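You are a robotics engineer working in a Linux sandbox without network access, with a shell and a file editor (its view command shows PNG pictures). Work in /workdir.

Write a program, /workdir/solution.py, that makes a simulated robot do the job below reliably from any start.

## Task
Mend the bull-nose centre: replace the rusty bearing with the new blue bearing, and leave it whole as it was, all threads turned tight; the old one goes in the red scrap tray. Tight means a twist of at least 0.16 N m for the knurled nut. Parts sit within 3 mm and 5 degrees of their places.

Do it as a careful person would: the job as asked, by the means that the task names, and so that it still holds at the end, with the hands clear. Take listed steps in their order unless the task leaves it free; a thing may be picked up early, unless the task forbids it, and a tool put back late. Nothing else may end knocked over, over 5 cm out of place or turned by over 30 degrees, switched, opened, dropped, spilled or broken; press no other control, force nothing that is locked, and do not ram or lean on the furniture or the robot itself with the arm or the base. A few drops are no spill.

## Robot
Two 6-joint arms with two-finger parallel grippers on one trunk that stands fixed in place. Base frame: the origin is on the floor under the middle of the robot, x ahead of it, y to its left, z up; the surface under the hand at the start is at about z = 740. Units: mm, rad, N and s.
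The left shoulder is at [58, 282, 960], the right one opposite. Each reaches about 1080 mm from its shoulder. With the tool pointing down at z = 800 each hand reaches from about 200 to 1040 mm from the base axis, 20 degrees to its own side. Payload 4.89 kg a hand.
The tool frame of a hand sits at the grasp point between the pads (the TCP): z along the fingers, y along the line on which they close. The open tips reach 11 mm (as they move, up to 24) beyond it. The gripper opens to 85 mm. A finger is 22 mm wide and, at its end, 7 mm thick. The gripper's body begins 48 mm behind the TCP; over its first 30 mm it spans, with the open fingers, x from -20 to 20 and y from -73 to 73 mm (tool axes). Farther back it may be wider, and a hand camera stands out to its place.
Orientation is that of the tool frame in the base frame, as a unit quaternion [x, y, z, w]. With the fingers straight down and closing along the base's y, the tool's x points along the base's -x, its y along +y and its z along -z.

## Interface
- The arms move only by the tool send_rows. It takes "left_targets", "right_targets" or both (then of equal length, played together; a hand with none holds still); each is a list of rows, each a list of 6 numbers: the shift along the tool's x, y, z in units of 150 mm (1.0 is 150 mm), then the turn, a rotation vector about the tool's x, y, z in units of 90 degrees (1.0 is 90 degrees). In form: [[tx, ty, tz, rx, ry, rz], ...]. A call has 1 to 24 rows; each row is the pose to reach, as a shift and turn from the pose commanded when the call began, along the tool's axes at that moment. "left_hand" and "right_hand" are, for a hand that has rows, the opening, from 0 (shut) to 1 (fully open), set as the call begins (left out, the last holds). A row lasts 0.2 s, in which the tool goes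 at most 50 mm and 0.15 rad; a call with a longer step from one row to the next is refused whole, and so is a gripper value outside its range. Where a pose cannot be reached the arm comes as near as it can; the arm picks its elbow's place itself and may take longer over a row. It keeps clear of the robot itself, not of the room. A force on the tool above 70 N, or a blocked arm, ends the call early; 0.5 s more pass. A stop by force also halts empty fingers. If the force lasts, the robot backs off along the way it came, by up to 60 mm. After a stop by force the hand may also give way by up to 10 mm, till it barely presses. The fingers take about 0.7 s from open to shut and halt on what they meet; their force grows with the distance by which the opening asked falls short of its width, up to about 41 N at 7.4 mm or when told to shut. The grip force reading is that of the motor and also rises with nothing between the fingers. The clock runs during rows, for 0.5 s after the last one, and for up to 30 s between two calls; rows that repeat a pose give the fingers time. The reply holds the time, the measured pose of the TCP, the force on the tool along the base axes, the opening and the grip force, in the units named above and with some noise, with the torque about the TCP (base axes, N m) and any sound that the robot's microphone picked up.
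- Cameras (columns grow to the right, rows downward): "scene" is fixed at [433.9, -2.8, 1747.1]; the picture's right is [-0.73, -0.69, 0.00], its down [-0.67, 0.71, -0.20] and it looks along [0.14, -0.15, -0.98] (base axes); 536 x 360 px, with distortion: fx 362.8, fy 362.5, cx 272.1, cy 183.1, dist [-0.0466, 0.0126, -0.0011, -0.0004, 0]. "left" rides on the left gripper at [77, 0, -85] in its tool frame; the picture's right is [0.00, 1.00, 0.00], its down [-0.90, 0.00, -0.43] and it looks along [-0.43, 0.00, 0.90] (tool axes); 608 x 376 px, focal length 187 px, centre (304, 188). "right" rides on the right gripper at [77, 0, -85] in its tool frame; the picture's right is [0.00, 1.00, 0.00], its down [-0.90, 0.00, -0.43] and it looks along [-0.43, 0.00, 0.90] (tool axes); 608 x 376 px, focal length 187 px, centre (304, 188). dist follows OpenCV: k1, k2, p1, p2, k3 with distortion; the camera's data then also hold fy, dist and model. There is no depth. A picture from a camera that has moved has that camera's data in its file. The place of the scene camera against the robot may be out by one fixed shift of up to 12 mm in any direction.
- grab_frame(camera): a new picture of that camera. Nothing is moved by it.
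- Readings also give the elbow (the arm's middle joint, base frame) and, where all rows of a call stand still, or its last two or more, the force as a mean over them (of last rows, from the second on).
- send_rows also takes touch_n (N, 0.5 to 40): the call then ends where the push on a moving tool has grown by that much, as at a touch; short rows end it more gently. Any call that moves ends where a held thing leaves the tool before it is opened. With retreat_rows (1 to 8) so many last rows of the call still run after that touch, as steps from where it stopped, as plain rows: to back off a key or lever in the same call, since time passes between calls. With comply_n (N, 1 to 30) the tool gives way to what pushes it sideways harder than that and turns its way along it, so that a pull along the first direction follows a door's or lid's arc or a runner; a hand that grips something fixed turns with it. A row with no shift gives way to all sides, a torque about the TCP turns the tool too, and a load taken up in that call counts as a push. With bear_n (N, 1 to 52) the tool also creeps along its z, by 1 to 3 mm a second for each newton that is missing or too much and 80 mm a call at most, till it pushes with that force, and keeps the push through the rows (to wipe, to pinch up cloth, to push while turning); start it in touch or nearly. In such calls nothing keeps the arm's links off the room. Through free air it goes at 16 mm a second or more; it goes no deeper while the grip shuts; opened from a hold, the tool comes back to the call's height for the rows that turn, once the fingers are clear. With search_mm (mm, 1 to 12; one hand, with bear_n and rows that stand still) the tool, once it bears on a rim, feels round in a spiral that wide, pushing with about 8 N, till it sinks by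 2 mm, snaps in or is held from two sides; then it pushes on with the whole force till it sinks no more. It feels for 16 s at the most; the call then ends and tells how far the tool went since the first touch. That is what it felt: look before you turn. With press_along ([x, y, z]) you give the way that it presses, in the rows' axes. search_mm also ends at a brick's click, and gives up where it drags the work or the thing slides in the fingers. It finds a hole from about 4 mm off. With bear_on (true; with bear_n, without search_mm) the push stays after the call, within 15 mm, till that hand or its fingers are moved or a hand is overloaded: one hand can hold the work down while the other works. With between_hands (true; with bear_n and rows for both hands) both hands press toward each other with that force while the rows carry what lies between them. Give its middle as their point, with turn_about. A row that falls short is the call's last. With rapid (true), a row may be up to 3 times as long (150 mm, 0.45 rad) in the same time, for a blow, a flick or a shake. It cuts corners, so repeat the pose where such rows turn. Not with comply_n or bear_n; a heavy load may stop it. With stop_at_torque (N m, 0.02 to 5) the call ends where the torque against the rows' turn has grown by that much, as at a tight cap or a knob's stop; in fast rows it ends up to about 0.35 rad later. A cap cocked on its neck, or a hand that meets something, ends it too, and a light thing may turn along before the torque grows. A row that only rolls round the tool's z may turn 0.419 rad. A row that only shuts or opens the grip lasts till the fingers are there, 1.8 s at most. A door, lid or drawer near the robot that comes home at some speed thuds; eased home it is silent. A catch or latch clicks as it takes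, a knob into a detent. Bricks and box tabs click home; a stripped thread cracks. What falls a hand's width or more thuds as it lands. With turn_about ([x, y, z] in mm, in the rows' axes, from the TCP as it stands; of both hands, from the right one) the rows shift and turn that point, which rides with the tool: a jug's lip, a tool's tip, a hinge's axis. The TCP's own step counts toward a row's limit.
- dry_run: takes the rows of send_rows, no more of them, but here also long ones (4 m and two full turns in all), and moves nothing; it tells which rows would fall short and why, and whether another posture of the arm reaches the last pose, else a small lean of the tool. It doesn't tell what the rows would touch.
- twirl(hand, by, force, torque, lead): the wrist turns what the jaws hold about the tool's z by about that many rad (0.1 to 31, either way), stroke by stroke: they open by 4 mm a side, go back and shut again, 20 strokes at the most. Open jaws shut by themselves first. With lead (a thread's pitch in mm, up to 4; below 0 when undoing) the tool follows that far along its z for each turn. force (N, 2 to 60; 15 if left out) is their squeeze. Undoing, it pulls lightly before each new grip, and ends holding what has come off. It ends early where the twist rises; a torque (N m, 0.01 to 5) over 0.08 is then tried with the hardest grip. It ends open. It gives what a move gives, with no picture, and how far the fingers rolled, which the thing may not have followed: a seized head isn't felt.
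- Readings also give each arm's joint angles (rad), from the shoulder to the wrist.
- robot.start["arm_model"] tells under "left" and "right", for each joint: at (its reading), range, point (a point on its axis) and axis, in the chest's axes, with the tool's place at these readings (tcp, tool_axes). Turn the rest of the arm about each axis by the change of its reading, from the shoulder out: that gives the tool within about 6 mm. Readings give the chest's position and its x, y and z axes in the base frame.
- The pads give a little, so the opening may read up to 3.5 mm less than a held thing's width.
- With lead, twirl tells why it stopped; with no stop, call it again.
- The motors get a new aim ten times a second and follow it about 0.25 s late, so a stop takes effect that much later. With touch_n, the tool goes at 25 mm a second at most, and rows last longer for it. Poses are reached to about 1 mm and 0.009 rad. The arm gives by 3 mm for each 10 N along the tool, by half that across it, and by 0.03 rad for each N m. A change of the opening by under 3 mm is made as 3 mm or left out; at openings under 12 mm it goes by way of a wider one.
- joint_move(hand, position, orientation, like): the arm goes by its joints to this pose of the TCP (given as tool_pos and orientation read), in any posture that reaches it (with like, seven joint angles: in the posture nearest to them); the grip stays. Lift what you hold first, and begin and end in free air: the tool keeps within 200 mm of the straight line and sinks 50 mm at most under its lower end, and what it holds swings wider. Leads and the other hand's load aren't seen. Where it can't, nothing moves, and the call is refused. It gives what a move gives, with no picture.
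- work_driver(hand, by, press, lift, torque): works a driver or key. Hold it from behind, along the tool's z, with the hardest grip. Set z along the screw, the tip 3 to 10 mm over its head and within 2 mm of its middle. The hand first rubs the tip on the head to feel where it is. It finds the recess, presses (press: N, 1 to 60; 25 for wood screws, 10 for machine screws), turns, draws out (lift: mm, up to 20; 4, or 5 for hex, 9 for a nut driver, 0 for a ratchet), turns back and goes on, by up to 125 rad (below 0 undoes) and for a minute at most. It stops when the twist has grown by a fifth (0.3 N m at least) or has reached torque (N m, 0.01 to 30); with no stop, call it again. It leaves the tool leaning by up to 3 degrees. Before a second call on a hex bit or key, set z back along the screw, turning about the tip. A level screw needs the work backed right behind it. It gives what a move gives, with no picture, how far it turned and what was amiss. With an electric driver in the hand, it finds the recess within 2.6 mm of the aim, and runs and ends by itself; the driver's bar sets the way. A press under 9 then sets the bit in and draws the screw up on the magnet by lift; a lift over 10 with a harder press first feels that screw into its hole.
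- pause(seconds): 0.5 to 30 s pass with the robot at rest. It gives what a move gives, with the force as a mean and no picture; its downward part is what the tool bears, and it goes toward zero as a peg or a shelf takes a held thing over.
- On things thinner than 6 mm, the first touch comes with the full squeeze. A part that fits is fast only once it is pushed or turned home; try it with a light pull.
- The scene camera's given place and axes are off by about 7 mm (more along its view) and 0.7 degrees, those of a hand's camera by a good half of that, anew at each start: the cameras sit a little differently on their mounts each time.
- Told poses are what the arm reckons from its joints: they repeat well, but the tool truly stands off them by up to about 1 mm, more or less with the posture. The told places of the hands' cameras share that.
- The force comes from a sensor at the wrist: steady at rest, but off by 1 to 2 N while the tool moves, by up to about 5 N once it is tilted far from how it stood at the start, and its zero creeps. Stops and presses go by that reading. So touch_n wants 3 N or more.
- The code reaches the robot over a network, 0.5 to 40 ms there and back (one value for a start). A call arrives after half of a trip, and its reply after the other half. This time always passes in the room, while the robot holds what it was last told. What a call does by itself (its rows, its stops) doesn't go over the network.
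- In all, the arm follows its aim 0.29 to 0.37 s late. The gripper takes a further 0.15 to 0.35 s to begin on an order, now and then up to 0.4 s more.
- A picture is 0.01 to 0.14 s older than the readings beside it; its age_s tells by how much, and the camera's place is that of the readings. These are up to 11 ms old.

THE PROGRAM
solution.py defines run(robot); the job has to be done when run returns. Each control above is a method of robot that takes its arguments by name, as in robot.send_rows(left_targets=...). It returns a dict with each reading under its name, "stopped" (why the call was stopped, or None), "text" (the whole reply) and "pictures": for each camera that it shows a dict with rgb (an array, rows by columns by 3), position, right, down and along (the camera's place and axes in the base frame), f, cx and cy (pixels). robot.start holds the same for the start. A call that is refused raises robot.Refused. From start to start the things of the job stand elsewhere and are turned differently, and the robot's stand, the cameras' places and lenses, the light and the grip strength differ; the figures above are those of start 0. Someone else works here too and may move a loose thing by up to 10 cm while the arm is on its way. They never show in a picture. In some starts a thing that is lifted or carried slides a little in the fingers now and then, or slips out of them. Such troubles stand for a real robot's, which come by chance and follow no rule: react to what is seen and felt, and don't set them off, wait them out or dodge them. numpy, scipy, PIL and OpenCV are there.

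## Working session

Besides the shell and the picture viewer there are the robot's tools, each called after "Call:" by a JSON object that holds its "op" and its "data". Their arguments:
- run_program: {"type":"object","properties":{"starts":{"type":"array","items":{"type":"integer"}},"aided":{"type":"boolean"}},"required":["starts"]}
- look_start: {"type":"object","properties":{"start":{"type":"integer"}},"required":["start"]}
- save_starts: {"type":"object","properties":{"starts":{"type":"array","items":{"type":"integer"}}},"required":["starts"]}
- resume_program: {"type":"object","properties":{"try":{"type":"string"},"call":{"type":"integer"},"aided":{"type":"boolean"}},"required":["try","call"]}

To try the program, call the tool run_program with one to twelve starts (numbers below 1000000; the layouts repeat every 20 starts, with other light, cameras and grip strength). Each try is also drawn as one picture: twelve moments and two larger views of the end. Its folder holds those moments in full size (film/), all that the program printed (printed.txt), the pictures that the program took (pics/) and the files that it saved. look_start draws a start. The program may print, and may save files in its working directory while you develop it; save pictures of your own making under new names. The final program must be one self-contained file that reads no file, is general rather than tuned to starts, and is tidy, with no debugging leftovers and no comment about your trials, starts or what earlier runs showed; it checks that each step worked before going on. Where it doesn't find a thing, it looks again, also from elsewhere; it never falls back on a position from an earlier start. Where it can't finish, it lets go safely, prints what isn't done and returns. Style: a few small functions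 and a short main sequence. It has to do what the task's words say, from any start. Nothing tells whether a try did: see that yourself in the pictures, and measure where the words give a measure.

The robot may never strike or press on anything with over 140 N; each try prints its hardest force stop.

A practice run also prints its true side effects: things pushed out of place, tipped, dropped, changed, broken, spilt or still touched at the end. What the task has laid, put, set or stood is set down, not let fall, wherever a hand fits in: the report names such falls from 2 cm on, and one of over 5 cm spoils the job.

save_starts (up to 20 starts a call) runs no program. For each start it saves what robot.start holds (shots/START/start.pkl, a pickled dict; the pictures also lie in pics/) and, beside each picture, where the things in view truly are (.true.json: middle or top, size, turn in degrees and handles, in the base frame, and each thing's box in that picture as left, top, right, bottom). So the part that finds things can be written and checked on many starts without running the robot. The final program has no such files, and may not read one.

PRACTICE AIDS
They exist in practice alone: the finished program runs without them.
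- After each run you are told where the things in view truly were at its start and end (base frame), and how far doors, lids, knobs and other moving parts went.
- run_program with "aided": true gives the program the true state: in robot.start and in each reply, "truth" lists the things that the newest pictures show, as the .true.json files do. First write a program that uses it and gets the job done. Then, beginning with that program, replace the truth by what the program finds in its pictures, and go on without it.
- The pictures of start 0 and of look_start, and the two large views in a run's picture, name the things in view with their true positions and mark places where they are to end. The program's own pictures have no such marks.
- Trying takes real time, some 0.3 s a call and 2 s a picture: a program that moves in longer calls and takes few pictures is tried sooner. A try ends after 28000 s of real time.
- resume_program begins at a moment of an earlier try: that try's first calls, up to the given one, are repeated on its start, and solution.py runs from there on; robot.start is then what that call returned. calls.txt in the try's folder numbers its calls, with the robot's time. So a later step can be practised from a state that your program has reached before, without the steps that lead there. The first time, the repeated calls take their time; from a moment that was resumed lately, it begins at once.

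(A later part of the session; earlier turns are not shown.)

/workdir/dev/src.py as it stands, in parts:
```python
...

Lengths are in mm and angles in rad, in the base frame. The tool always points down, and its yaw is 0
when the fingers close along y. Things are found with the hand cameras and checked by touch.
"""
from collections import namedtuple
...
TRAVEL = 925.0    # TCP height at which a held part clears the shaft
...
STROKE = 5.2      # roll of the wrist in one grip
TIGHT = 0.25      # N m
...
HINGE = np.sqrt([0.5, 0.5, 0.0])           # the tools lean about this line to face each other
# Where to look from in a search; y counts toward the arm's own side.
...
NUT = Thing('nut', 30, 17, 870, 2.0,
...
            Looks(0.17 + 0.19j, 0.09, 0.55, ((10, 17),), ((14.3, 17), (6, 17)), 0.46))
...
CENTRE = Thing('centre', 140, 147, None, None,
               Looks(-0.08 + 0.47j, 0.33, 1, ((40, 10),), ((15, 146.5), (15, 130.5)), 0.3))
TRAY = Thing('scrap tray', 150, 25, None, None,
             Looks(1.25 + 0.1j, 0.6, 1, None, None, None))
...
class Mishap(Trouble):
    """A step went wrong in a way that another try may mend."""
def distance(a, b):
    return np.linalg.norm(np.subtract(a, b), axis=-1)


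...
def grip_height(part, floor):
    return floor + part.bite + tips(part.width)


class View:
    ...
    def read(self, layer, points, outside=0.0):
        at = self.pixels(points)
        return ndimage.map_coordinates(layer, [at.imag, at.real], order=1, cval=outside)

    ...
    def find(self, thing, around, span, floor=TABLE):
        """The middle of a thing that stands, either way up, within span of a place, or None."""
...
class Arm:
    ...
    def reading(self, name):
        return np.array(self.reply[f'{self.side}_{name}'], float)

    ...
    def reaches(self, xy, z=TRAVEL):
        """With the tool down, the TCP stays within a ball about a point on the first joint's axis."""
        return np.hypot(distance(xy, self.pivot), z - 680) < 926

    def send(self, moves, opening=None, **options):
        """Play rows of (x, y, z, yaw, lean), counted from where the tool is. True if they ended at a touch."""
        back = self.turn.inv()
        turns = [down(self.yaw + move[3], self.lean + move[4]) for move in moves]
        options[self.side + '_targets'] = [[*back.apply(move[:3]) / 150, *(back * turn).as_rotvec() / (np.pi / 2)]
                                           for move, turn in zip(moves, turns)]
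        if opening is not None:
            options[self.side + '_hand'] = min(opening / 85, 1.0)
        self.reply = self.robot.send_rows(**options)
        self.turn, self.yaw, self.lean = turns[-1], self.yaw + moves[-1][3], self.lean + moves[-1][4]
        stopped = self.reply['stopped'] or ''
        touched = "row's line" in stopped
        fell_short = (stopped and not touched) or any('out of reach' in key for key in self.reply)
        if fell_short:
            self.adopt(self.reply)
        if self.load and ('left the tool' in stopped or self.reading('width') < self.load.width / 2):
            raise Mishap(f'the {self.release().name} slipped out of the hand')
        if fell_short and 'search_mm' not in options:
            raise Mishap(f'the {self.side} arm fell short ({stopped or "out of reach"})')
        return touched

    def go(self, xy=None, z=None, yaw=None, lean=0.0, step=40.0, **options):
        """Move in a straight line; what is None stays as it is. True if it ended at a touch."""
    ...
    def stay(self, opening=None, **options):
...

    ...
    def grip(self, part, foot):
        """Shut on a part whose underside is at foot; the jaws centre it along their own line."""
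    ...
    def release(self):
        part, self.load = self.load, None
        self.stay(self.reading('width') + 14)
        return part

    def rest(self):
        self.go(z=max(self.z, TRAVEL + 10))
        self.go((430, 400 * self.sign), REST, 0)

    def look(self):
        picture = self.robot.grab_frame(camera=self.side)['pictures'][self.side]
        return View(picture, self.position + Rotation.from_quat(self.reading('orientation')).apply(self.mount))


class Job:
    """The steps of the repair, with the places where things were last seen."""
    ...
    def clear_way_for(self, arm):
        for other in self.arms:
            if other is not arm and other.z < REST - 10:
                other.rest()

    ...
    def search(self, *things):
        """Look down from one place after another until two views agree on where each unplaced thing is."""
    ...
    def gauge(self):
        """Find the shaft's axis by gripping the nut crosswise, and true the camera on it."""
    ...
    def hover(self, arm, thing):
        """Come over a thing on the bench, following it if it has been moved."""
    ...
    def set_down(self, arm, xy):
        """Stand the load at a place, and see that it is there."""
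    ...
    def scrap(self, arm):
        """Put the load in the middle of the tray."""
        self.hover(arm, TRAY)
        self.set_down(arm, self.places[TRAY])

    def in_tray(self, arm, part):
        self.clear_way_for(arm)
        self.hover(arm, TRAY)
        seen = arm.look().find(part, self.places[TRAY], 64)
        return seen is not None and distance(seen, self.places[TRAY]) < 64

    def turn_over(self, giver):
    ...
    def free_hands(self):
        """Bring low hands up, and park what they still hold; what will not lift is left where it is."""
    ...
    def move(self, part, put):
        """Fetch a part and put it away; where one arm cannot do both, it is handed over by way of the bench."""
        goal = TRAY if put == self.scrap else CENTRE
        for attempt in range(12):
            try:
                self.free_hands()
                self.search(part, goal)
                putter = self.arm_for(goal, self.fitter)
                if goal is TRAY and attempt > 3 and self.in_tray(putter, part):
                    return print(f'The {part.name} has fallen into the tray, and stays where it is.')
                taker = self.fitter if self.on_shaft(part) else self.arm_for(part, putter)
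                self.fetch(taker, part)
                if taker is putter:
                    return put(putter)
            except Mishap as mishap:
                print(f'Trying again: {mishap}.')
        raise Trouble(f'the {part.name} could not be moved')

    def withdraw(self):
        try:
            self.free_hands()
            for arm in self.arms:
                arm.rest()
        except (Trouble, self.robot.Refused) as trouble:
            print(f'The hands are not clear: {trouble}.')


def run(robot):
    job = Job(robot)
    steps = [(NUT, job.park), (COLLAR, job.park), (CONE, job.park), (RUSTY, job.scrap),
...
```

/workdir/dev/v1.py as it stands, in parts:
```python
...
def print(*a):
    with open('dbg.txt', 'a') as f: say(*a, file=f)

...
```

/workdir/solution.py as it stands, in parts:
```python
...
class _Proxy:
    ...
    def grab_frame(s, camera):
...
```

```bash
cd /workdir/dev; cp src.py src_v2.py; python - <<'EOF'
s=open('src.py').read()
def rep(a,b):
    global s
    assert s.count(a)==1,(s.count(a),a)
    s=s.replace(a,b)
rep('''Lengths are in mm and angles in rad, in the base frame. The tool always points down, and its yaw is 0
when the fingers close along y. Things are found with the hand cameras and checked by touch.
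''','''Lengths are in mm and angles in rad, in the base frame. The tool points down, except to turn a part over,
and its yaw is 0 when the fingers close along y. Things are found with the hand cameras and checked by touch.
''')
rep("any('out of reach' in key for key in self.reply)","'out of reach' in self.reply['text']")
rep('''        """Put the load in the middle of the tray."""
        self.hover(arm, TRAY)
        self.set_down(arm, self.places[TRAY])

    def in_tray(self, arm, part):
        self.clear_way_for(arm)
        self.hover(arm, TRAY)
        seen = arm.look().find(part, self.places[TRAY], 64)
        return seen is not None and distance(seen, self.places[TRAY]) < 64
''','''        """Put the load in the middle of the tray, and see that the tray is still round it."""
        part = arm.load
        self.hover(arm, TRAY)
        self.set_down(arm, self.places[TRAY])
        self.hover(arm, TRAY)
        if distance(self.places[part], self.places[TRAY]) > IN_TRAY:
            raise Mishap(f'the {part.name} is not in the tray')

    def fell_in_tray(self, arm, part):
        self.clear_way_for(arm)
        self.hover(arm, TRAY)
        seen = arm.look().find(part, self.places[TRAY], IN_TRAY)
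        return seen is not None and distance(seen, self.places[TRAY]) < IN_TRAY
''')
rep('self.in_tray(putter, part)','self.fell_in_tray(putter, part)')
rep('''TIGHT = 0.25      # N m
''','''TIGHT = 0.25      # N m
IN_TRAY = 64.0    # a bearing this near the tray's middle is inside it
''')
rep('''    def withdraw(self):
        try:
            self.free_hands()
            for arm in self.arms:
                arm.rest()
        except (Trouble, self.robot.Refused) as trouble:
            print(f'The hands are not clear: {trouble}.')
''','''    def withdraw(self):
        """Set down whatever is still held, and take both hands away."""
        for _ in range(3):
            try:
                self.free_hands()
                for arm in self.arms:
                    arm.rest()
                return
            except (Trouble, self.robot.Refused) as trouble:
                print(f'The hands are not clear yet: {trouble}.')
''')
open('src.py','w').write(s)
EOF
awk 'length>120{print FILENAME": "FNR}' src.py; python -m pyflakes src.py 2>&1 | head; wc -l src.py; sed -n '1,60p;160,262p' src.py
```

```text
python3.13: No module named pyflakes
617 src.py
"""Mend the bull-nose centre: the rusty bearing goes in the scrap tray and the blue one takes its place.

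Lengths are in mm and angles in rad, in the base frame. The tool points down, except to turn a part over,
and its yaw is 0 when the fingers close along y. Things are found with the hand cameras and checked by touch.
"""
from collections import namedtuple

import cv2
import numpy as np
from scipy import ndimage
from scipy.spatial.transform import Rotation

TABLE = 740.0
TRAVEL = 925.0    # TCP height at which a held part clears the shaft
SURVEY = 1090.0   # TCP height that clears everything on the bench
REST = 1130.0     # TCP height of an idle arm
NEAR = 50.0       # TCP height over a part's top for a close look
PITCH = 1.5       # of the nut's thread
THREAD = 8.0      # how much higher the nut sits when it is loose
STROKE = 5.2      # roll of the wrist in one grip
TIGHT = 0.25      # N m
IN_TRAY = 64.0    # a bearing this near the tray's middle is inside it
MEETING = np.array([520.0, 0.0, 1100.0])   # where a part goes from one hand to the other
HINGE = np.sqrt([0.5, 0.5, 0.0])           # the tools lean about this line to face each other
# Where to look from in a search; y counts toward the arm's own side.
STATIONS = ((640, 200), (640, -80), (740, 90), (520, 60), (480, -160), (720, 280), (520, 330), (720, -20))
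# How near a hand on the bench can come to the shaft, by the shaft's bearing from the camera's side (degrees).
ELBOW_ROOM = {0: 125, 22: 120, 30: 55, 45: 60, 60: 80, 80: 95, 105: 95, 120: 80, 135: 60, 160: 75, 180: 73}

# Circles are (radius, height). face: circles on the thing that show its tint, give or take spread, and no edge
# stronger than grain; edges: the circles that show from above; clarity: how well they have to match a picture.
Looks = namedtuple('Looks', 'tint spread grain face edges clarity')
# seat: height of the underside in the assembly; bite: how far above the underside the finger tips end;
# underside: the looks of a part that lies upside down, where they differ enough to tell.
Thing = namedtuple('Thing', 'name width height seat bite looks underside', defaults=[None])
RACES = ((17.3, 11), (14.7, 11), (10, 11), (7.5, 11))
NUT = Thing('nut', 30, 17, 870, 2.0,
            Looks(0.17 + 0.19j, 0.09, 0.55, ((3, 17), (9, 17)), ((14.3, 17),), 0.42),
            Looks(0.17 + 0.19j, 0.09, 0.55, ((10, 17),), ((14.3, 17), (6, 17)), 0.46))
COLLAR = Thing('collar', 34, 14, 855, 5.0,
               Looks(0.32 - 0.36j, 0.25, 1, ((12, 14),), ((17, 13.5), (7.7, 14)), 0.4))
CONE = Thing('cone', 58, 39, 820, 5.0,
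             Looks(0.17 + 0.13j, 0.09, 0.55, ((14, 39), (17, 39)), ((20, 39), (11, 39)), 0.35),
             Looks(0.17 + 0.13j, 0.09, 0.55, ((23, 39),), ((28.7, 39), (17.7, 39)), 0.48))
RUSTY = Thing('rusty bearing', 35, 11, 844, 1.2,
              Looks(0.45 + 0j, 0.2, 1, ((12.4, 11),), RACES, 0.4))
BLUE = Thing('blue bearing', 35, 11, 844, 1.2,
             Looks(-0.18 + 0.56j, 0.45, 1, ((12.4, 11),), RACES, 0.4))
CENTRE = Thing('centre', 140, 147, None, None,
               Looks(-0.08 + 0.47j, 0.33, 1, ((40, 10),), ((15, 146.5), (15, 130.5)), 0.3))
TRAY = Thing('scrap tray', 150, 25, None, None,
             Looks(1.25 + 0.1j, 0.6, 1, None, None, None))


class Trouble(Exception):
    """The job can't go on."""


class Mishap(Trouble):
    """A step went wrong in a way that another try may mend."""
        return points[4.0 * ndimage.distance_transform_edt(np.pad(bare, 1))[1:-1, 1:-1] > 68][:, :2]


class Arm:
    """One arm, with the orientation last commanded and the part in its hand."""

    def __init__(self, robot, side):
        self.robot, self.side, self.sign = robot, side, 1 if side == 'left' else -1
        self.pivot = robot.start['arm_model'][side]['point'][0][:2]
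        self.adopt(robot.start)
        self.load = None
        # In the tool's axes: the middle of the load's underside, and the camera's place.
        self.load_foot = None
        self.mount = self.turn.inv().apply(robot.start['pictures'][side]['position'] - self.position)

    def reading(self, name):
        return np.array(self.reply[f'{self.side}_{name}'], float)

    @property
    def position(self):
        return self.reading('tool_pos')

    @property
    def z(self):
        return self.position[2]

    def adopt(self, reply):
        """Take the measured orientation as the commanded one."""
        self.reply = reply
        self.turn = Rotation.from_quat(self.reading('orientation'))
        fingers, joints = self.turn.apply((0, 0, 1)), self.reading('joint angles')
        self.lean = np.arctan2(np.cross(HINGE, fingers)[2], -fingers[2])
        rough = self.sign * (joints[6] - joints[0])
        self.yaw = rough - (down(rough, self.lean).inv() * self.turn).as_rotvec()[2]

    def reaches(self, xy, z=TRAVEL):
        """With the tool down, the TCP stays within a ball about a point on the first joint's axis."""
        return np.hypot(distance(xy, self.pivot), z - 680) < 926

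    def send(self, moves, opening=None, **options):
        """Play rows of (x, y, z, yaw, lean), counted from where the tool is. True if they ended at a touch."""
        back = self.turn.inv()
        turns = [down(self.yaw + move[3], self.lean + move[4]) for move in moves]
        options[self.side + '_targets'] = [[*back.apply(move[:3]) / 150, *(back * turn).as_rotvec() / (np.pi / 2)]
                                           for move, turn in zip(moves, turns)]
        if opening is not None:
            options[self.side + '_hand'] = min(opening / 85, 1.0)
        self.reply = self.robot.send_rows(**options)
        self.turn, self.yaw, self.lean = turns[-1], self.yaw + moves[-1][3], self.lean + moves[-1][4]
        stopped = self.reply['stopped'] or ''
        touched = "row's line" in stopped
        fell_short = (stopped and not touched) or 'out of reach' in self.reply['text']
        if fell_short:
            self.adopt(self.reply)
        if self.load and ('left the tool' in stopped or self.reading('width') < self.load.width / 2):
            raise Mishap(f'the {self.release().name} slipped out of the hand')
        if fell_short and 'search_mm' not in options:
            raise Mishap(f'the {self.side} arm fell short ({stopped or "out of reach"})')
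        return touched

    def go(self, xy=None, z=None, yaw=None, lean=0.0, step=40.0, **options):
        """Move in a straight line; what is None stays as it is. True if it ended at a touch."""
        way = np.array([*((0, 0) if xy is None else xy - self.position[:2]),
                        0 if z is None else z - self.z, 0 if yaw is None else yaw - self.yaw, lean - self.lean])
        rows = int(max(np.linalg.norm(way[:3]) / step, np.linalg.norm(way[3:]) / 0.13)) + 1
        calls = rows // 23 + 1
        moves = [*np.linspace(0, way / calls, rows // calls + 2)[1:], way / calls]
        if any(self.send(moves, **options) for _ in range(calls)):
            return True
        return np.linalg.norm(way[:3]) > 200 and self.go(xy, z, yaw, lean)   # a long way ends a few mm off

    def face(self, point=MEETING, gap=130.0, upright=False, **options):
        """Stand gap short of a point, on the line along which the hands meet."""
        lean = -self.sign * np.pi / 2
        x, y, z = point - down(0, lean).apply((0, 0, gap))
        return self.go((x, y), z, 0, 0 if upright else lean, **options)

    def stay(self, opening=None, **options):
        self.send(np.zeros((3, 5)), opening, **options)

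    def feel(self, z, force=4.0):
        """Creep up or down to a height. True if something was in the way."""
        return self.go(z=z, step=1.5, touch_n=force)

    def sound(self, floor, opening):
        """The height of what lies under the finger tips, felt for down to floor."""
        self.stay(opening)
        self.feel(floor + tips(opening))
        top = self.z - tips(opening)
        self.go(z=self.z + 8)
        return top

    def grip(self, part, foot):
        """Shut on a part whose underside is at foot; the jaws centre it along their own line."""
        self.stay(0)
        if abs(self.reading('width') - part.width) > 3:
            self.stay(part.width + 20)
            raise Mishap(f'the fingers missed the {part.name}')
        self.load = part
        self.load_foot = self.turn.inv().apply(foot - self.position) * [1, 0, 1]

    def release(self):
        part, self.load = self.load, None
```

```bash
cd /workdir; cp dev/src.py solution.py; python -c "import solution"; grep -n -i -E "truth|open\(|pickle|dbg|aided" solution.py
```

```text
(no output)
```

Call:
{"op": "run_program", "data": {"starts": [101,102,103,104,105,106,107,108,109,110,111,112]}}

```text
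start 101: the program ran to its end; ended at 747 s after 266 calls; force stops 0; side effects: none; picture: runs/035_start101/film.png
truly, at the start (base frame, mm): blue bearing middle [662.0, 19.0, 745.0], turned 162.0 degrees; centre cone middle [740.0, 50.0, 839.0], turned -90.0 degrees; brass clamp collar middle [740.0, 50.0, 862.0], turned -90.0 degrees; knurled nut middle [740.0, 50.0, 878.0], turned -90.0 degrees; centre scrap top [758.0, -95.0, 744.0], turned -5.0 degrees; red scrap tray middle [758.0, -95.0, 752.0], turned -5.0 degrees
truly, at the end (base frame, mm): blue bearing middle [740.0, 50.0, 849.0], turned 172.0 degrees; centre cone middle [739.0, 50.0, 839.0], turned -90.0 degrees; brass clamp collar middle [740.0, 50.0, 862.0], turned -90.0 degrees; knurled nut middle [740.0, 50.0, 879.0], turned -28.0 degrees; rusty bearing middle [766.0, -99.0, 749.0], turned -88.0 degrees; centre scrap top [758.0, -95.0, 744.0], turned -5.0 degrees
Done: the blue bearing is in, the nut is tight and the rusty bearing is in the tray.

start 102: the program ran to its end; ended at 770 s after 277 calls; force stops 0; side effects: none; picture: runs/035_start102/film.png
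truly, at the start (base frame, mm): blue bearing middle [604.0, 171.0, 745.0], turned -31.0 degrees; centre cone middle [640.0, 50.0, 839.0], turned -90.0 degrees; brass clamp collar middle [640.0, 50.0, 862.0], turned -90.0 degrees; knurled nut middle [640.0, 50.0, 878.0], turned -90.0 degrees; centre scrap top [661.0, -175.0, 744.0], turned -66.0 degrees; red scrap tray middle [661.0, -175.0, 752.0], turned -66.0 degrees; leaflet middle [953.0, -53.0, 873.0], turned -90.0 degrees
truly, at the end (base frame, mm): blue bearing middle [640.0, 50.0, 849.0], turned -30.0 degrees; centre cone middle [640.0, 50.0, 839.0], turned -90.0 degrees; brass clamp collar middle [640.0, 50.0, 862.0], turned -90.0 degrees; knurled nut middle [640.0, 50.0, 878.0], turned -31.0 degrees; rusty bearing middle [666.0, -175.0, 749.0], turned -90.0 degrees; centre scrap top [661.0, -175.0, 744.0], turned -66.0 degrees
Done: the blue bearing is in, the nut is tight and the rusty bearing is in the tray.

start 103: the program ran to its end; ended at 746 s after 262 calls; force stops 0; side effects: none; picture: runs/035_start103/film.png
truly, at the start (base frame, mm): blue bearing middle [609.0, -71.0, 745.0], turned 6.0 degrees; centre cone middle [690.0, 0.0, 839.0], turned -90.0 degrees; brass clamp collar middle [690.0, 0.0, 862.0], turned -90.0 degrees; knurled nut middle [690.0, 0.0, 878.0], turned -90.0 degrees; centre scrap top [561.0, -267.0, 744.0], turned -126.0 degrees; red scrap tray middle [561.0, -267.0, 752.0], turned -126.0 degrees
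truly, at the end (base frame, mm): blue bearing middle [690.0, 0.0, 849.0], turned 7.0 degrees; centre cone middle [690.0, 0.0, 839.0], turned -90.0 degrees; brass clamp collar middle [690.0, 0.0, 862.0], turned -90.0 degrees; knurled nut middle [690.0, 0.0, 879.0], turned -26.0 degrees; rusty bearing middle [566.0, -269.0, 749.0], turned -90.0 degrees; centre scrap top [561.0, -267.0, 744.0], turned -126.0 degrees; red scrap tray middle [561.0, -267.0, 752.0], turned -126.0 degrees
Done: the blue bearing is in, the nut is tight and the rusty bearing is in the tray.

start 104: the program ran to its end; ended at 780 s after 294 calls; force stops 0; side effects: none; picture: runs/035_start104/film.png
truly, at the start (base frame, mm): blue bearing middle [664.0, -35.0, 745.0], turned -100.0 degrees; centre cone middle [840.0, 50.0, 839.0], turned -90.0 degrees; brass clamp collar middle [840.0, 50.0, 862.0], turned -90.0 degrees; knurled nut middle [840.0, 50.0, 878.0], turned -90.0 degrees; centre scrap top [899.0, -158.0, 744.0], turned -100.0 degrees
truly, at the end (base frame, mm): centre cone middle [840.0, 51.0, 839.0], turned -90.0 degrees; brass clamp collar middle [840.0, 50.0, 862.0], turned -90.0 degrees; knurled nut middle [840.0, 50.0, 879.0], turned 27.0 degrees; rusty bearing middle [899.0, -158.0, 749.0], turned -90.0 degrees; centre scrap top [899.0, -158.0, 744.0], turned -100.0 degrees
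Done: the blue bearing is in, the nut is tight and the rusty bearing is in the tray.

start 105: the program ran to its end; ended at 741 s after 262 calls; force stops 0; side effects: none; picture: runs/035_start105/film.png
truly, at the start (base frame, mm): blue bearing middle [640.0, 28.0, 745.0], turned 7.0 degrees; centre cone middle [740.0, 0.0, 839.0], turned -90.0 degrees; brass clamp collar middle [740.0, 0.0, 862.0], turned -90.0 degrees; knurled nut middle [740.0, 0.0, 878.0], turned -90.0 degrees; centre scrap top [594.0, -216.0, 744.0], turned 9.0 degrees; red scrap tray middle [594.0, -216.0, 752.0], turned 9.0 degrees
truly, at the end (base frame, mm): blue bearing middle [740.0, 0.0, 849.0], turned 7.0 degrees; centre cone middle [740.0, 0.0, 839.0], turned -90.0 degrees; brass clamp collar middle [740.0, 0.0, 862.0], turned -90.0 degrees; knurled nut middle [740.0, 0.0, 879.0], turned -14.0 degrees; rusty bearing middle [598.0, -217.0, 749.0], turned -90.0 degrees; centre scrap top [594.0, -216.0, 744.0], turned 9.0 degrees
Done: the blue bearing is in, the nut is tight and the rusty bearing is in the tray.

start 106: the program ran to its end; ended at 729 s after 264 calls; force stops 0; side effects: none; picture: runs/035_start106/film.png
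truly, at the start (base frame, mm): blue bearing middle [828.0, 51.0, 745.0], turned -160.0 degrees; centre cone middle [740.0, 50.0, 839.0], turned -90.0 degrees; brass clamp collar middle [740.0, 50.0, 862.0], turned -90.0 degrees; knurled nut middle [740.0, 50.0, 878.0], turned -90.0 degrees; centre scrap top [508.0, -86.0, 744.0], turned 64.0 degrees; red scrap tray middle [508.0, -86.0, 752.0], turned 64.0 degrees
truly, at the end (base frame, mm): centre cone middle [740.0, 50.0, 839.0], turned -90.0 degrees; brass clamp collar middle [740.0, 50.0, 862.0], turned -90.0 degrees; knurled nut middle [740.0, 50.0, 878.0], turned 23.0 degrees; rusty bearing middle [512.0, -88.0, 749.0], turned -77.0 degrees; centre scrap top [508.0, -86.0, 744.0], turned 64.0 degrees
Done: the blue bearing is in, the nut is tight and the rusty bearing is in the tray.

start 107: the program ran to its end; ended at 749 s after 261 calls; force stops 0; side effects: none; picture: runs/035_start107/film.png
truly, at the start (base frame, mm): blue bearing middle [710.0, -75.0, 745.0], turned -72.0 degrees; centre cone middle [690.0, 50.0, 839.0], turned -90.0 degrees; brass clamp collar middle [690.0, 50.0, 862.0], turned -90.0 degrees; knurled nut middle [690.0, 50.0, 878.0], turned -90.0 degrees; centre scrap top [608.0, -192.0, 744.0], turned -90.0 degrees; red scrap tray middle [608.0, -192.0, 752.0], turned -90.0 degrees
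truly, at the end (base frame, mm): blue bearing middle [690.0, 50.0, 849.0], turned -72.0 degrees; centre cone middle [690.0, 50.0, 839.0], turned -90.0 degrees; brass clamp collar middle [690.0, 50.0, 862.0], turned -90.0 degrees; knurled nut middle [690.0, 50.0, 879.0], turned -31.0 degrees; rusty bearing middle [610.0, -191.0, 749.0], turned -90.0 degrees; centre scrap top [608.0, -192.0, 744.0], turned -90.0 degrees
Done: the blue bearing is in, the nut is tight and the rusty bearing is in the tray.

start 108: the program ran to its end; ended at 759 s after 294 calls; force stops 0; side effects: none; picture: runs/035_start108/film.png
truly, at the start (base frame, mm): blue bearing middle [538.0, 72.0, 745.0], turned -81.0 degrees; centre cone middle [640.0, 50.0, 839.0], turned -90.0 degrees; brass clamp collar middle [640.0, 50.0, 862.0], turned -90.0 degrees; knurled nut middle [640.0, 50.0, 878.0], turned -90.0 degrees; centre scrap top [660.0, -144.0, 744.0], turned -96.0 degrees; red scrap tray middle [660.0, -144.0, 752.0], turned -96.0 degrees; leaflet middle [882.0, 156.0, 873.0], turned -77.0 degrees
truly, at the end (base frame, mm): blue bearing middle [640.0, 50.0, 849.0], turned -78.0 degrees; centre cone middle [640.0, 50.0, 839.0], turned -90.0 degrees; brass clamp collar middle [640.0, 50.0, 862.0], turned -84.0 degrees; knurled nut middle [640.0, 50.0, 879.0], turned -96.0 degrees; rusty bearing middle [663.0, -144.0, 749.0], turned -90.0 degrees; centre scrap top [660.0, -144.0, 744.0], turned -96.0 degrees
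Trying again: the nut slipped out of the hand.
Trying again: the blue bearing slipped out of the hand.
Trying again: the blue bearing is no longer there.
Done: the blue bearing is in, the nut is tight and the rusty bearing is in the tray.

start 109: the program ran to its end; ended at 736 s after 262 calls; force stops 0; side effects: none; picture: runs/035_start109/film.png
truly, at the start (base frame, mm): blue bearing middle [695.0, -80.0, 745.0], turned -141.0 degrees; centre cone middle [690.0, 50.0, 839.0], turned -90.0 degrees; brass clamp collar middle [690.0, 50.0, 862.0], turned -90.0 degrees; knurled nut middle [690.0, 50.0, 878.0], turned -90.0 degrees; centre scrap top [653.0, -185.0, 744.0], turned 179.0 degrees; red scrap tray middle [653.0, -185.0, 752.0], turned 179.0 degrees
truly, at the end (base frame, mm): blue bearing middle [690.0, 50.0, 849.0], turned -170.0 degrees; centre cone middle [690.0, 50.0, 839.0], turned -90.0 degrees; brass clamp collar middle [690.0, 50.0, 862.0], turned -90.0 degrees; knurled nut middle [690.0, 50.0, 878.0], turned -30.0 degrees; rusty bearing middle [656.0, -187.0, 749.0], turned -90.0 degrees; centre scrap top [653.0, -185.0, 744.0], turned 179.0 degrees
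Done: the blue bearing is in, the nut is tight and the rusty bearing is in the tray.

start 110: the program ran to its end; ended at 782 s after 291 calls; force stops 0; side effects: none; picture: runs/035_start110/film.png
truly, at the start (base frame, mm): blue bearing middle [860.0, 36.0, 745.0], turned -100.0 degrees; centre cone middle [740.0, 0.0, 839.0], turned -90.0 degrees; brass clamp collar middle [740.0, 0.0, 862.0], turned -90.0 degrees; knurled nut middle [740.0, 0.0, 878.0], turned -90.0 degrees; centre scrap top [673.0, -161.0, 744.0], turned -124.0 degrees; red scrap tray middle [673.0, -161.0, 752.0], turned -124.0 degrees
truly, at the end (base frame, mm): blue bearing middle [740.0, 0.0, 849.0], turned -90.0 degrees; centre cone middle [740.0, 0.0, 839.0], turned -90.0 degrees; brass clamp collar middle [740.0, 0.0, 862.0], turned -90.0 degrees; knurled nut middle [740.0, 0.0, 879.0], turned -15.0 degrees; rusty bearing middle [680.0, -162.0, 749.0], turned -90.0 degrees; centre scrap top [673.0, -161.0, 744.0], turned -124.0 degrees
Done: the blue bearing is in, the nut is tight and the rusty bearing is in the tray.

start 111: the program ran to its end; ended at 741 s after 264 calls; force stops 0; side effects: none; picture: runs/035_start111/film.png
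truly, at the start (base frame, mm): blue bearing middle [664.0, -141.0, 745.0], turned -25.0 degrees; centre cone middle [740.0, 0.0, 839.0], turned -90.0 degrees; brass clamp collar middle [740.0, 0.0, 862.0], turned -90.0 degrees; knurled nut middle [740.0, 0.0, 878.0], turned -90.0 degrees; centre scrap top [792.0, -126.0, 744.0], turned 30.0 degrees
truly, at the end (base frame, mm): blue bearing middle [740.0, 0.0, 849.0], turned -24.0 degrees; centre cone middle [740.0, 0.0, 839.0], turned -90.0 degrees; brass clamp collar middle [740.0, 0.0, 862.0], turned -90.0 degrees; knurled nut middle [740.0, 0.0, 878.0], turned -25.0 degrees; rusty bearing middle [797.0, -128.0, 749.0], turned -90.0 degrees; centre scrap top [792.0, -126.0, 744.0], turned 30.0 degrees
Done: the blue bearing is in, the nut is tight and the rusty bearing is in the tray.

start 112: the program ran to its end; ended at 749 s after 264 calls; force stops 0; side effects: none; picture: runs/035_start112/film.png
truly, at the start (base frame, mm): blue bearing middle [585.0, -111.0, 745.0], turned -91.0 degrees; centre cone middle [690.0, -50.0, 839.0], turned -90.0 degrees; brass clamp collar middle [690.0, -50.0, 862.0], turned -90.0 degrees; knurled nut middle [690.0, -50.0, 878.0], turned -90.0 degrees; centre scrap top [648.0, -351.0, 744.0], turned -95.0 degrees; red scrap tray middle [648.0, -351.0, 752.0], turned -95.0 degrees
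truly, at the end (base frame, mm): blue bearing middle [690.0, -50.0, 849.0], turned -90.0 degrees; centre cone middle [690.0, -50.0, 839.0], turned -90.0 degrees; brass clamp collar middle [690.0, -50.0, 862.0], turned -90.0 degrees; knurled nut middle [690.0, -50.0, 879.0], turned -16.0 degrees; rusty bearing middle [648.0, -352.0, 749.0], turned -90.0 degrees; centre scrap top [648.0, -351.0, 744.0], turned -95.0 degrees; red scrap tray middle [648.0, -351.0, 752.0], turned -95.0 degrees
Done: the blue bearing is in, the nut is tight and the rusty bearing is in the tray.
```

View /workdir/runs/035_start104/film.png

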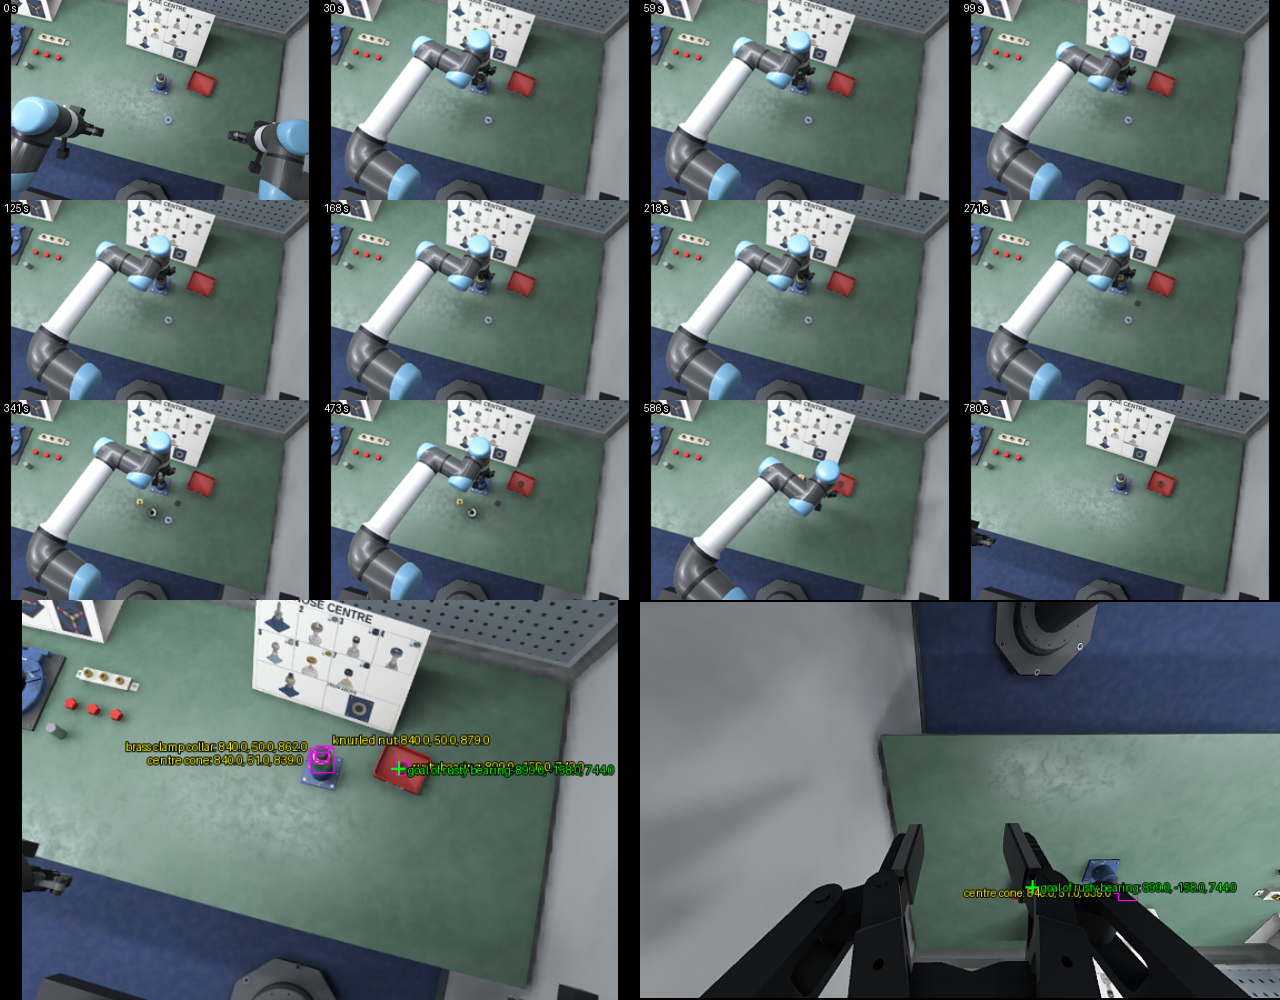

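```bash
cd /workdir/runs; for s in 104 106 108 102; do echo $s $(tail -1 035_start$s/calls.txt); grep -n twirl 035_start$s/calls.txt | tr '\n' ' '; echo; done; ls 035_start104 035_start104/pics | head -20; ls 035_start104/pics | tail -30 | grep png
```

```text
104 294 780.1 s send_rows
281:281 684.2 s twirl 282:282 756.9 s twirl 
106 264 729.0 s send_rows
251:251 634.1 s twirl 252:252 705.8 s twirl 
108 294 759.4 s send_rows
281:281 662.9 s twirl 282:282 736.5 s twirl 
102 277 769.6 s send_rows
264:264 670.7 s twirl 265:265 745.5 s twirl 
035_start104:
calls.txt
film
film.png
pics
printed.txt
solution.py

035_start104/pics:
000_left.json
000_left.png
000_right.json
000_right.png
000_scene.json
000_scene.png
004_right.json
004_right.png
008_right.json
008_right.png
010_right.json
184_left.png
190_left.png
198_right.png
201_right.png
209_right.png
216_right.png
219_right.png
226_left.png
229_left.png
252_left.png
255_left.png
279_left.png
282_left.png
308_left.png
311_left.png
```

```bash
cd /workdir/dev; cat > t2.py <<'EOF'

def run(robot):
    robot.start['pictures'] = {s: robot.grab_frame(camera=s)['pictures'][s] for s in ('left', 'right')}
    job = Job(robot); job.search(CENTRE)
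    job.fitter = arm = max(job.arms, key=lambda a: a.reaches(job.axis, TRAVEL + 45))
    job.clear_way_for(arm); job.gauge()
    arm.go(job.axis, grip_height(NUT, NUT.seat), 0, step=5)
    arm.grip(NUT, np.append(job.axis, NUT.seat))
    base = arm.reading('moment')[2]
    for name, sign, n in (('tighten', -1, 7), ('loosen', 1, 16)):
        out = []
        for _ in range(n):
            arm.go(yaw=arm.yaw + sign * 0.004 if sign < 0 else arm.yaw + 0.006); arm.stay()
            out.append(round(float(arm.reading('moment')[2] - base), 2))
            if sign < 0 and abs(out[-1]) > 0.2: break
        print(name, out)
    arm.release(); job.withdraw()
EOF
cat src.py t2.py > ../solution.py
```

```text
(no output)
```

Call:
{"op": "resume_program", "data": {"try": "runs/035_start108", "call": 294}}

```text
start 108: the program ran to its end; ended at 857 s after 69 calls; force stops 0; side effects: none; picture: runs/036_start108/film.png
truly, at the start (base frame, mm): blue bearing middle [538.0, 72.0, 745.0], turned -81.0 degrees; centre cone middle [640.0, 50.0, 839.0], turned -90.0 degrees; brass clamp collar middle [640.0, 50.0, 862.0], turned -90.0 degrees; knurled nut middle [640.0, 50.0, 878.0], turned -90.0 degrees; centre scrap top [660.0, -144.0, 744.0], turned -96.0 degrees; red scrap tray middle [660.0, -144.0, 752.0], turned -96.0 degrees; leaflet middle [882.0, 156.0, 873.0], turned -77.0 degrees
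truly, at the end (base frame, mm): centre cone middle [640.0, 50.0, 839.0], turned -90.0 degrees; brass clamp collar middle [640.0, 50.0, 862.0], turned -84.0 degrees; knurled nut middle [640.0, 50.0, 879.0], turned -96.0 degrees; rusty bearing middle [663.0, -144.0, 749.0], turned -90.0 degrees; centre scrap top [660.0, -144.0, 744.0], turned -96.0 degrees
tighten [0.01, 0.23]
loosen [0.02, -0.17, -0.16, -0.16, -0.15, -0.16, -0.14, -0.11, -0.11, -0.11, -0.09, -0.06, -0.02, 0.01, -0.01, -0.02]
```

Call:
{"op": "resume_program", "data": {"try": "runs/035_start104", "call": 294}}

```text
start 104: the program ran to its end; ended at 890 s after 73 calls; force stops 0; side effects: none; picture: runs/037_start104/film.png
truly, at the start (base frame, mm): blue bearing middle [664.0, -35.0, 745.0], turned -100.0 degrees; centre cone middle [840.0, 50.0, 839.0], turned -90.0 degrees; brass clamp collar middle [840.0, 50.0, 862.0], turned -90.0 degrees; knurled nut middle [840.0, 50.0, 878.0], turned -90.0 degrees; centre scrap top [899.0, -158.0, 744.0], turned -100.0 degrees
truly, at the end (base frame, mm): centre cone middle [840.0, 51.0, 839.0], turned -90.0 degrees; brass clamp collar middle [840.0, 50.0, 862.0], turned -90.0 degrees; knurled nut middle [840.0, 50.0, 879.0], turned 28.0 degrees; rusty bearing middle [899.0, -158.0, 749.0], turned -90.0 degrees; centre scrap top [899.0, -158.0, 744.0], turned -100.0 degrees
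tighten [0.18, 0.21]
loosen [0.03, 0.02, -0.17, -0.22, -0.27, -0.19, -0.25, -0.19, -0.26, -0.21, -0.18, -0.2, -0.15, -0.25, -0.2, -0.17]
```

```bash
cd /workdir/dev; cat > t2.py <<'EOF'

def run(robot):
    robot.start['pictures'] = {s: robot.grab_frame(camera=s)['pictures'][s] for s in ('left', 'right')}
    job = Job(robot); job.search(CENTRE)
    job.fitter = arm = max(job.arms, key=lambda a: a.reaches(job.axis, TRAVEL + 45))
    job.clear_way_for(arm); job.gauge()
    def nut():
        t = [t for t in robot.grab_frame(camera=arm.side)['truth'] if t['name'] == 'knurled nut']
        return t[0] if t else {}
    print(nut())
    arm.go(job.axis, grip_height(NUT, NUT.seat), 0, step=5)
    arm.grip(NUT, np.append(job.axis, NUT.seat))
    base = arm.reading('moment')[2]; j0 = arm.reading('joint angles')[6]
    for _ in range(14):
        arm.go(yaw=arm.yaw + SIGN * 0.02)
        t = nut()
        print('wrist %.1f deg' % np.degrees(arm.sign * (arm.reading('joint angles')[6] - j0)), 'twist %.2f' % (arm.reading('moment')[2] - base), arm.reading('contact_force'), arm.reading('width'), [v for k, v in t.items() if 'turn' in k or 'yaw' in k])
        if abs(arm.reading('moment')[2] - base) > 0.5: break
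    arm.release(); job.withdraw()
SIGN = 1
EOF
cat src.py t2.py > ../solution.py
```

```text
(no output)
```

Call:
{"op": "resume_program", "data": {"try": "runs/035_start108", "call": 294, "aided": true}}

```text
start 108: the program ran to its end; ended at 832 s after 62 calls; force stops 0; side effects: none; picture: runs/038_start108/film.png
truly, at the start (base frame, mm): blue bearing middle [538.0, 72.0, 745.0], turned -81.0 degrees; centre cone middle [640.0, 50.0, 839.0], turned -90.0 degrees; brass clamp collar middle [640.0, 50.0, 862.0], turned -90.0 degrees; knurled nut middle [640.0, 50.0, 878.0], turned -90.0 degrees; centre scrap top [660.0, -144.0, 744.0], turned -96.0 degrees; red scrap tray middle [660.0, -144.0, 752.0], turned -96.0 degrees; leaflet middle [882.0, 156.0, 873.0], turned -77.0 degrees
truly, at the end (base frame, mm): centre cone middle [640.0, 50.0, 839.0], turned -90.0 degrees; brass clamp collar middle [640.0, 50.0, 862.0], turned -84.0 degrees; knurled nut middle [640.0, 50.0, 879.0], turned -88.0 degrees; rusty bearing middle [663.0, -144.0, 749.0], turned -90.0 degrees; centre scrap top [660.0, -144.0, 744.0], turned -96.0 degrees
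{'name': 'knurled nut', 'centre': [640.0, 50.0, 879.0], 'size': [30.0, 30.0, 17.0], 'yaw': -96.0, 'tilt': 0, 'foot_top_z': [870.0, 887.0]}
wrist 0.7 deg twist -0.17 [0.1 0.  0.4] 29.3 [-96.0]
wrist 1.9 deg twist -0.14 [-0.2  0.1  0.9] 29.3 [-96.0]
wrist 3.2 deg twist -0.12 [ 0.  -0.3  0. ] 29.3 [-96.0]
wrist 4.6 deg twist -0.04 [-0.2 -0.7 -0.1] 29.3 [-96.0]
wrist 5.6 deg twist -0.01 [-0.1  0.  -0.3] 28.8 [-96.0]
wrist 6.4 deg twist -0.15 [ 0.2  0.4 -0.2] 28.8 [-96.0]
wrist 7.4 deg twist -0.23 [-0.3  0.3 -0.1] 28.8 [-96.0]
wrist 8.6 deg twist -0.21 [0.  0.1 0. ] 28.8 [-95.0]
wrist 10.1 deg twist -0.21 [0. 0. 0.] 28.8 [-94.0]
wrist 11.0 deg twist -0.16 [0.2 0.2 0.5] 28.8 [-93.0]
wrist 12.2 deg twist -0.18 [-0.3  0.3 -0.2] 28.8 [-92.0]
wrist 13.3 deg twist -0.18 [-0.2  0.   0. ] 28.8 [-91.0]
wrist 14.7 deg twist -0.17 [ 0.3 -0.3  0. ] 28.8 [-89.0]
wrist 15.7 deg twist -0.15 [ 0.1 -0.2  0. ] 28.8 [-88.0]
```

```bash
cd /workdir/dev; python - <<'EOF'
s=open('t2.py').read()
s=s.replace("SIGN = 1","SIGN = -1").replace("    print(nut())\n","    y0 = nut().get('yaw'); out = []\n")
a=s.index("        print('wrist"); b=s.index("        if abs(arm.reading('moment')")
s=s[:a]+"        out.append(f\"{arm.reading('moment')[2] - base:.2f}@{t.get('yaw', np.nan) - y0:.0f}\")\n        if abs(t.get('yaw', y0) - y0) > 2: break\n"+s[b:]
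s=s.replace("    arm.release(); job.withdraw()","    print('twist@nut angle', *out)\n    arm.release(); job.withdraw()")
open('t2.py','w').write(s)
EOF
cat src.py t2.py > ../solution.py; cd ../runs; for s in 101 106 110; do tail -1 035_start$s/calls.txt; done
```

```text
266 746.9 s send_rows
264 729.0 s send_rows
291 782.3 s send_rows
```

Call:
{"op": "resume_program", "data": {"try": "runs/035_start108", "call": 294, "aided": true}}

```text
start 108: the program ran to its end; ended at 818 s after 40 calls; force stops 0; side effects: none; picture: runs/039_start108/film.png
truly, at the start (base frame, mm): blue bearing middle [538.0, 72.0, 745.0], turned -81.0 degrees; centre cone middle [640.0, 50.0, 839.0], turned -90.0 degrees; brass clamp collar middle [640.0, 50.0, 862.0], turned -90.0 degrees; knurled nut middle [640.0, 50.0, 878.0], turned -90.0 degrees; centre scrap top [660.0, -144.0, 744.0], turned -96.0 degrees; red scrap tray middle [660.0, -144.0, 752.0], turned -96.0 degrees; leaflet middle [882.0, 156.0, 873.0], turned -77.0 degrees
truly, at the end (base frame, mm): centre cone middle [640.0, 50.0, 839.0], turned -90.0 degrees; brass clamp collar middle [640.0, 50.0, 862.0], turned -84.0 degrees; knurled nut middle [640.0, 50.0, 879.0], turned -99.0 degrees; rusty bearing middle [663.0, -144.0, 749.0], turned -90.0 degrees; centre scrap top [660.0, -144.0, 744.0], turned -96.0 degrees
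twist@nut angle 0.22@-1 0.27@-2 0.29@-3
```

Call:
{"op": "resume_program", "data": {"try": "runs/035_start106", "call": 264, "aided": true}}

```text
start 106: the program ran to its end; ended at 803 s after 62 calls; force stops 0; side effects: none; picture: runs/040_start106/film.png
truly, at the start (base frame, mm): blue bearing middle [828.0, 51.0, 745.0], turned -160.0 degrees; centre cone middle [740.0, 50.0, 839.0], turned -90.0 degrees; brass clamp collar middle [740.0, 50.0, 862.0], turned -90.0 degrees; knurled nut middle [740.0, 50.0, 878.0], turned -90.0 degrees; centre scrap top [508.0, -86.0, 744.0], turned 64.0 degrees; red scrap tray middle [508.0, -86.0, 752.0], turned 64.0 degrees
truly, at the end (base frame, mm): centre cone middle [740.0, 50.0, 839.0], turned -90.0 degrees; brass clamp collar middle [740.0, 50.0, 862.0], turned -90.0 degrees; knurled nut middle [740.0, 50.0, 878.0], turned 23.0 degrees; rusty bearing middle [512.0, -88.0, 749.0], turned -77.0 degrees; centre scrap top [508.0, -86.0, 744.0], turned 64.0 degrees
twist@nut angle 0.47@0 0.44@0 0.42@0 0.39@0 0.36@0 0.34@0 0.31@0 0.27@0 0.22@0 0.21@0 0.17@0 0.16@0 0.13@0 0.09@0
```

Call:
{"op": "resume_program", "data": {"try": "runs/035_start110", "call": 291, "aided": true}}

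```text
start 110: the program ran to its end; ended at 842 s after 40 calls; force stops 0; side effects: none; picture: runs/041_start110/film.png
truly, at the start (base frame, mm): blue bearing middle [860.0, 36.0, 745.0], turned -100.0 degrees; centre cone middle [740.0, 0.0, 839.0], turned -90.0 degrees; brass clamp collar middle [740.0, 0.0, 862.0], turned -90.0 degrees; knurled nut middle [740.0, 0.0, 878.0], turned -90.0 degrees; centre scrap top [673.0, -161.0, 744.0], turned -124.0 degrees; red scrap tray middle [673.0, -161.0, 752.0], turned -124.0 degrees
truly, at the end (base frame, mm): centre cone middle [740.0, 0.0, 839.0], turned -90.0 degrees; brass clamp collar middle [740.0, 0.0, 862.0], turned -90.0 degrees; knurled nut middle [740.0, 0.0, 879.0], turned -18.0 degrees; rusty bearing middle [680.0, -162.0, 749.0], turned -90.0 degrees; centre scrap top [673.0, -161.0, 744.0], turned -124.0 degrees
twist@nut angle 0.26@-1 0.29@-2 0.28@-3
```

Call:
{"op": "resume_program", "data": {"try": "runs/035_start104", "call": 294, "aided": true}}

```text
start 104: the program ran to its end; ended at 849 s after 44 calls; force stops 0; side effects: none; picture: runs/042_start104/film.png
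truly, at the start (base frame, mm): blue bearing middle [664.0, -35.0, 745.0], turned -100.0 degrees; centre cone middle [840.0, 50.0, 839.0], turned -90.0 degrees; brass clamp collar middle [840.0, 50.0, 862.0], turned -90.0 degrees; knurled nut middle [840.0, 50.0, 878.0], turned -90.0 degrees; centre scrap top [899.0, -158.0, 744.0], turned -100.0 degrees
truly, at the end (base frame, mm): centre cone middle [840.0, 51.0, 839.0], turned -90.0 degrees; brass clamp collar middle [840.0, 50.0, 862.0], turned -90.0 degrees; knurled nut middle [840.0, 50.0, 879.0], turned 24.0 degrees; rusty bearing middle [899.0, -158.0, 749.0], turned -90.0 degrees; centre scrap top [899.0, -158.0, 744.0], turned -100.0 degrees
twist@nut angle 0.29@-1 0.31@-2 0.32@-3
```

```bash
cd /workdir; cp dev/src.py solution.py; cmp solution.py runs/035_start101/solution.py && echo same; cd runs; grep -l -i crack 0[23]*/dbg.txt | wc -l; grep -h "screw_down \[" 03[0-4]*/dbg.txt | grep -o "\['.*" | sed -E 's/-?[0-9]+\.?[0-9]*/N/g' | cut -c1-230 | sort | uniq -c; for f in 03[2-4]*/dbg.txt; do grep -c "fingers rolled" $f; done | sort | uniq -c;  grep -h "torque asked" 03[2-4]*/dbg.txt | head -2 | cut -c1-420; grep -h -o "heard: [a-z ,]*" 03[2-4]*/dbg.txt | sort | uniq -c
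```

```text
same
0
     46 ['fingers rolled: N', 'strokes: N', 'stopped: the twist at the wrist rose to the torque asked for']
     46 ['fingers rolled: N', 'strokes: N']
     36 2
302 t=815 r fit/screw_down [740.6, 0.5, 900.4] F=[-0.5, 0.3, 0.8] w=43.8   ['fingers rolled: 14.259', 'strokes: 7', 'stopped: the twist at the wrist rose to the torque asked for']
258 t=709 l fit/screw_down [739.8, 49.9, 900.1] F=[-0.3, -0.1, -0.1] w=44.0   ['fingers rolled: 13.422', 'strokes: 7', 'stopped: the twist at the wrist rose to the torque asked for']
      1 heard: thud
```

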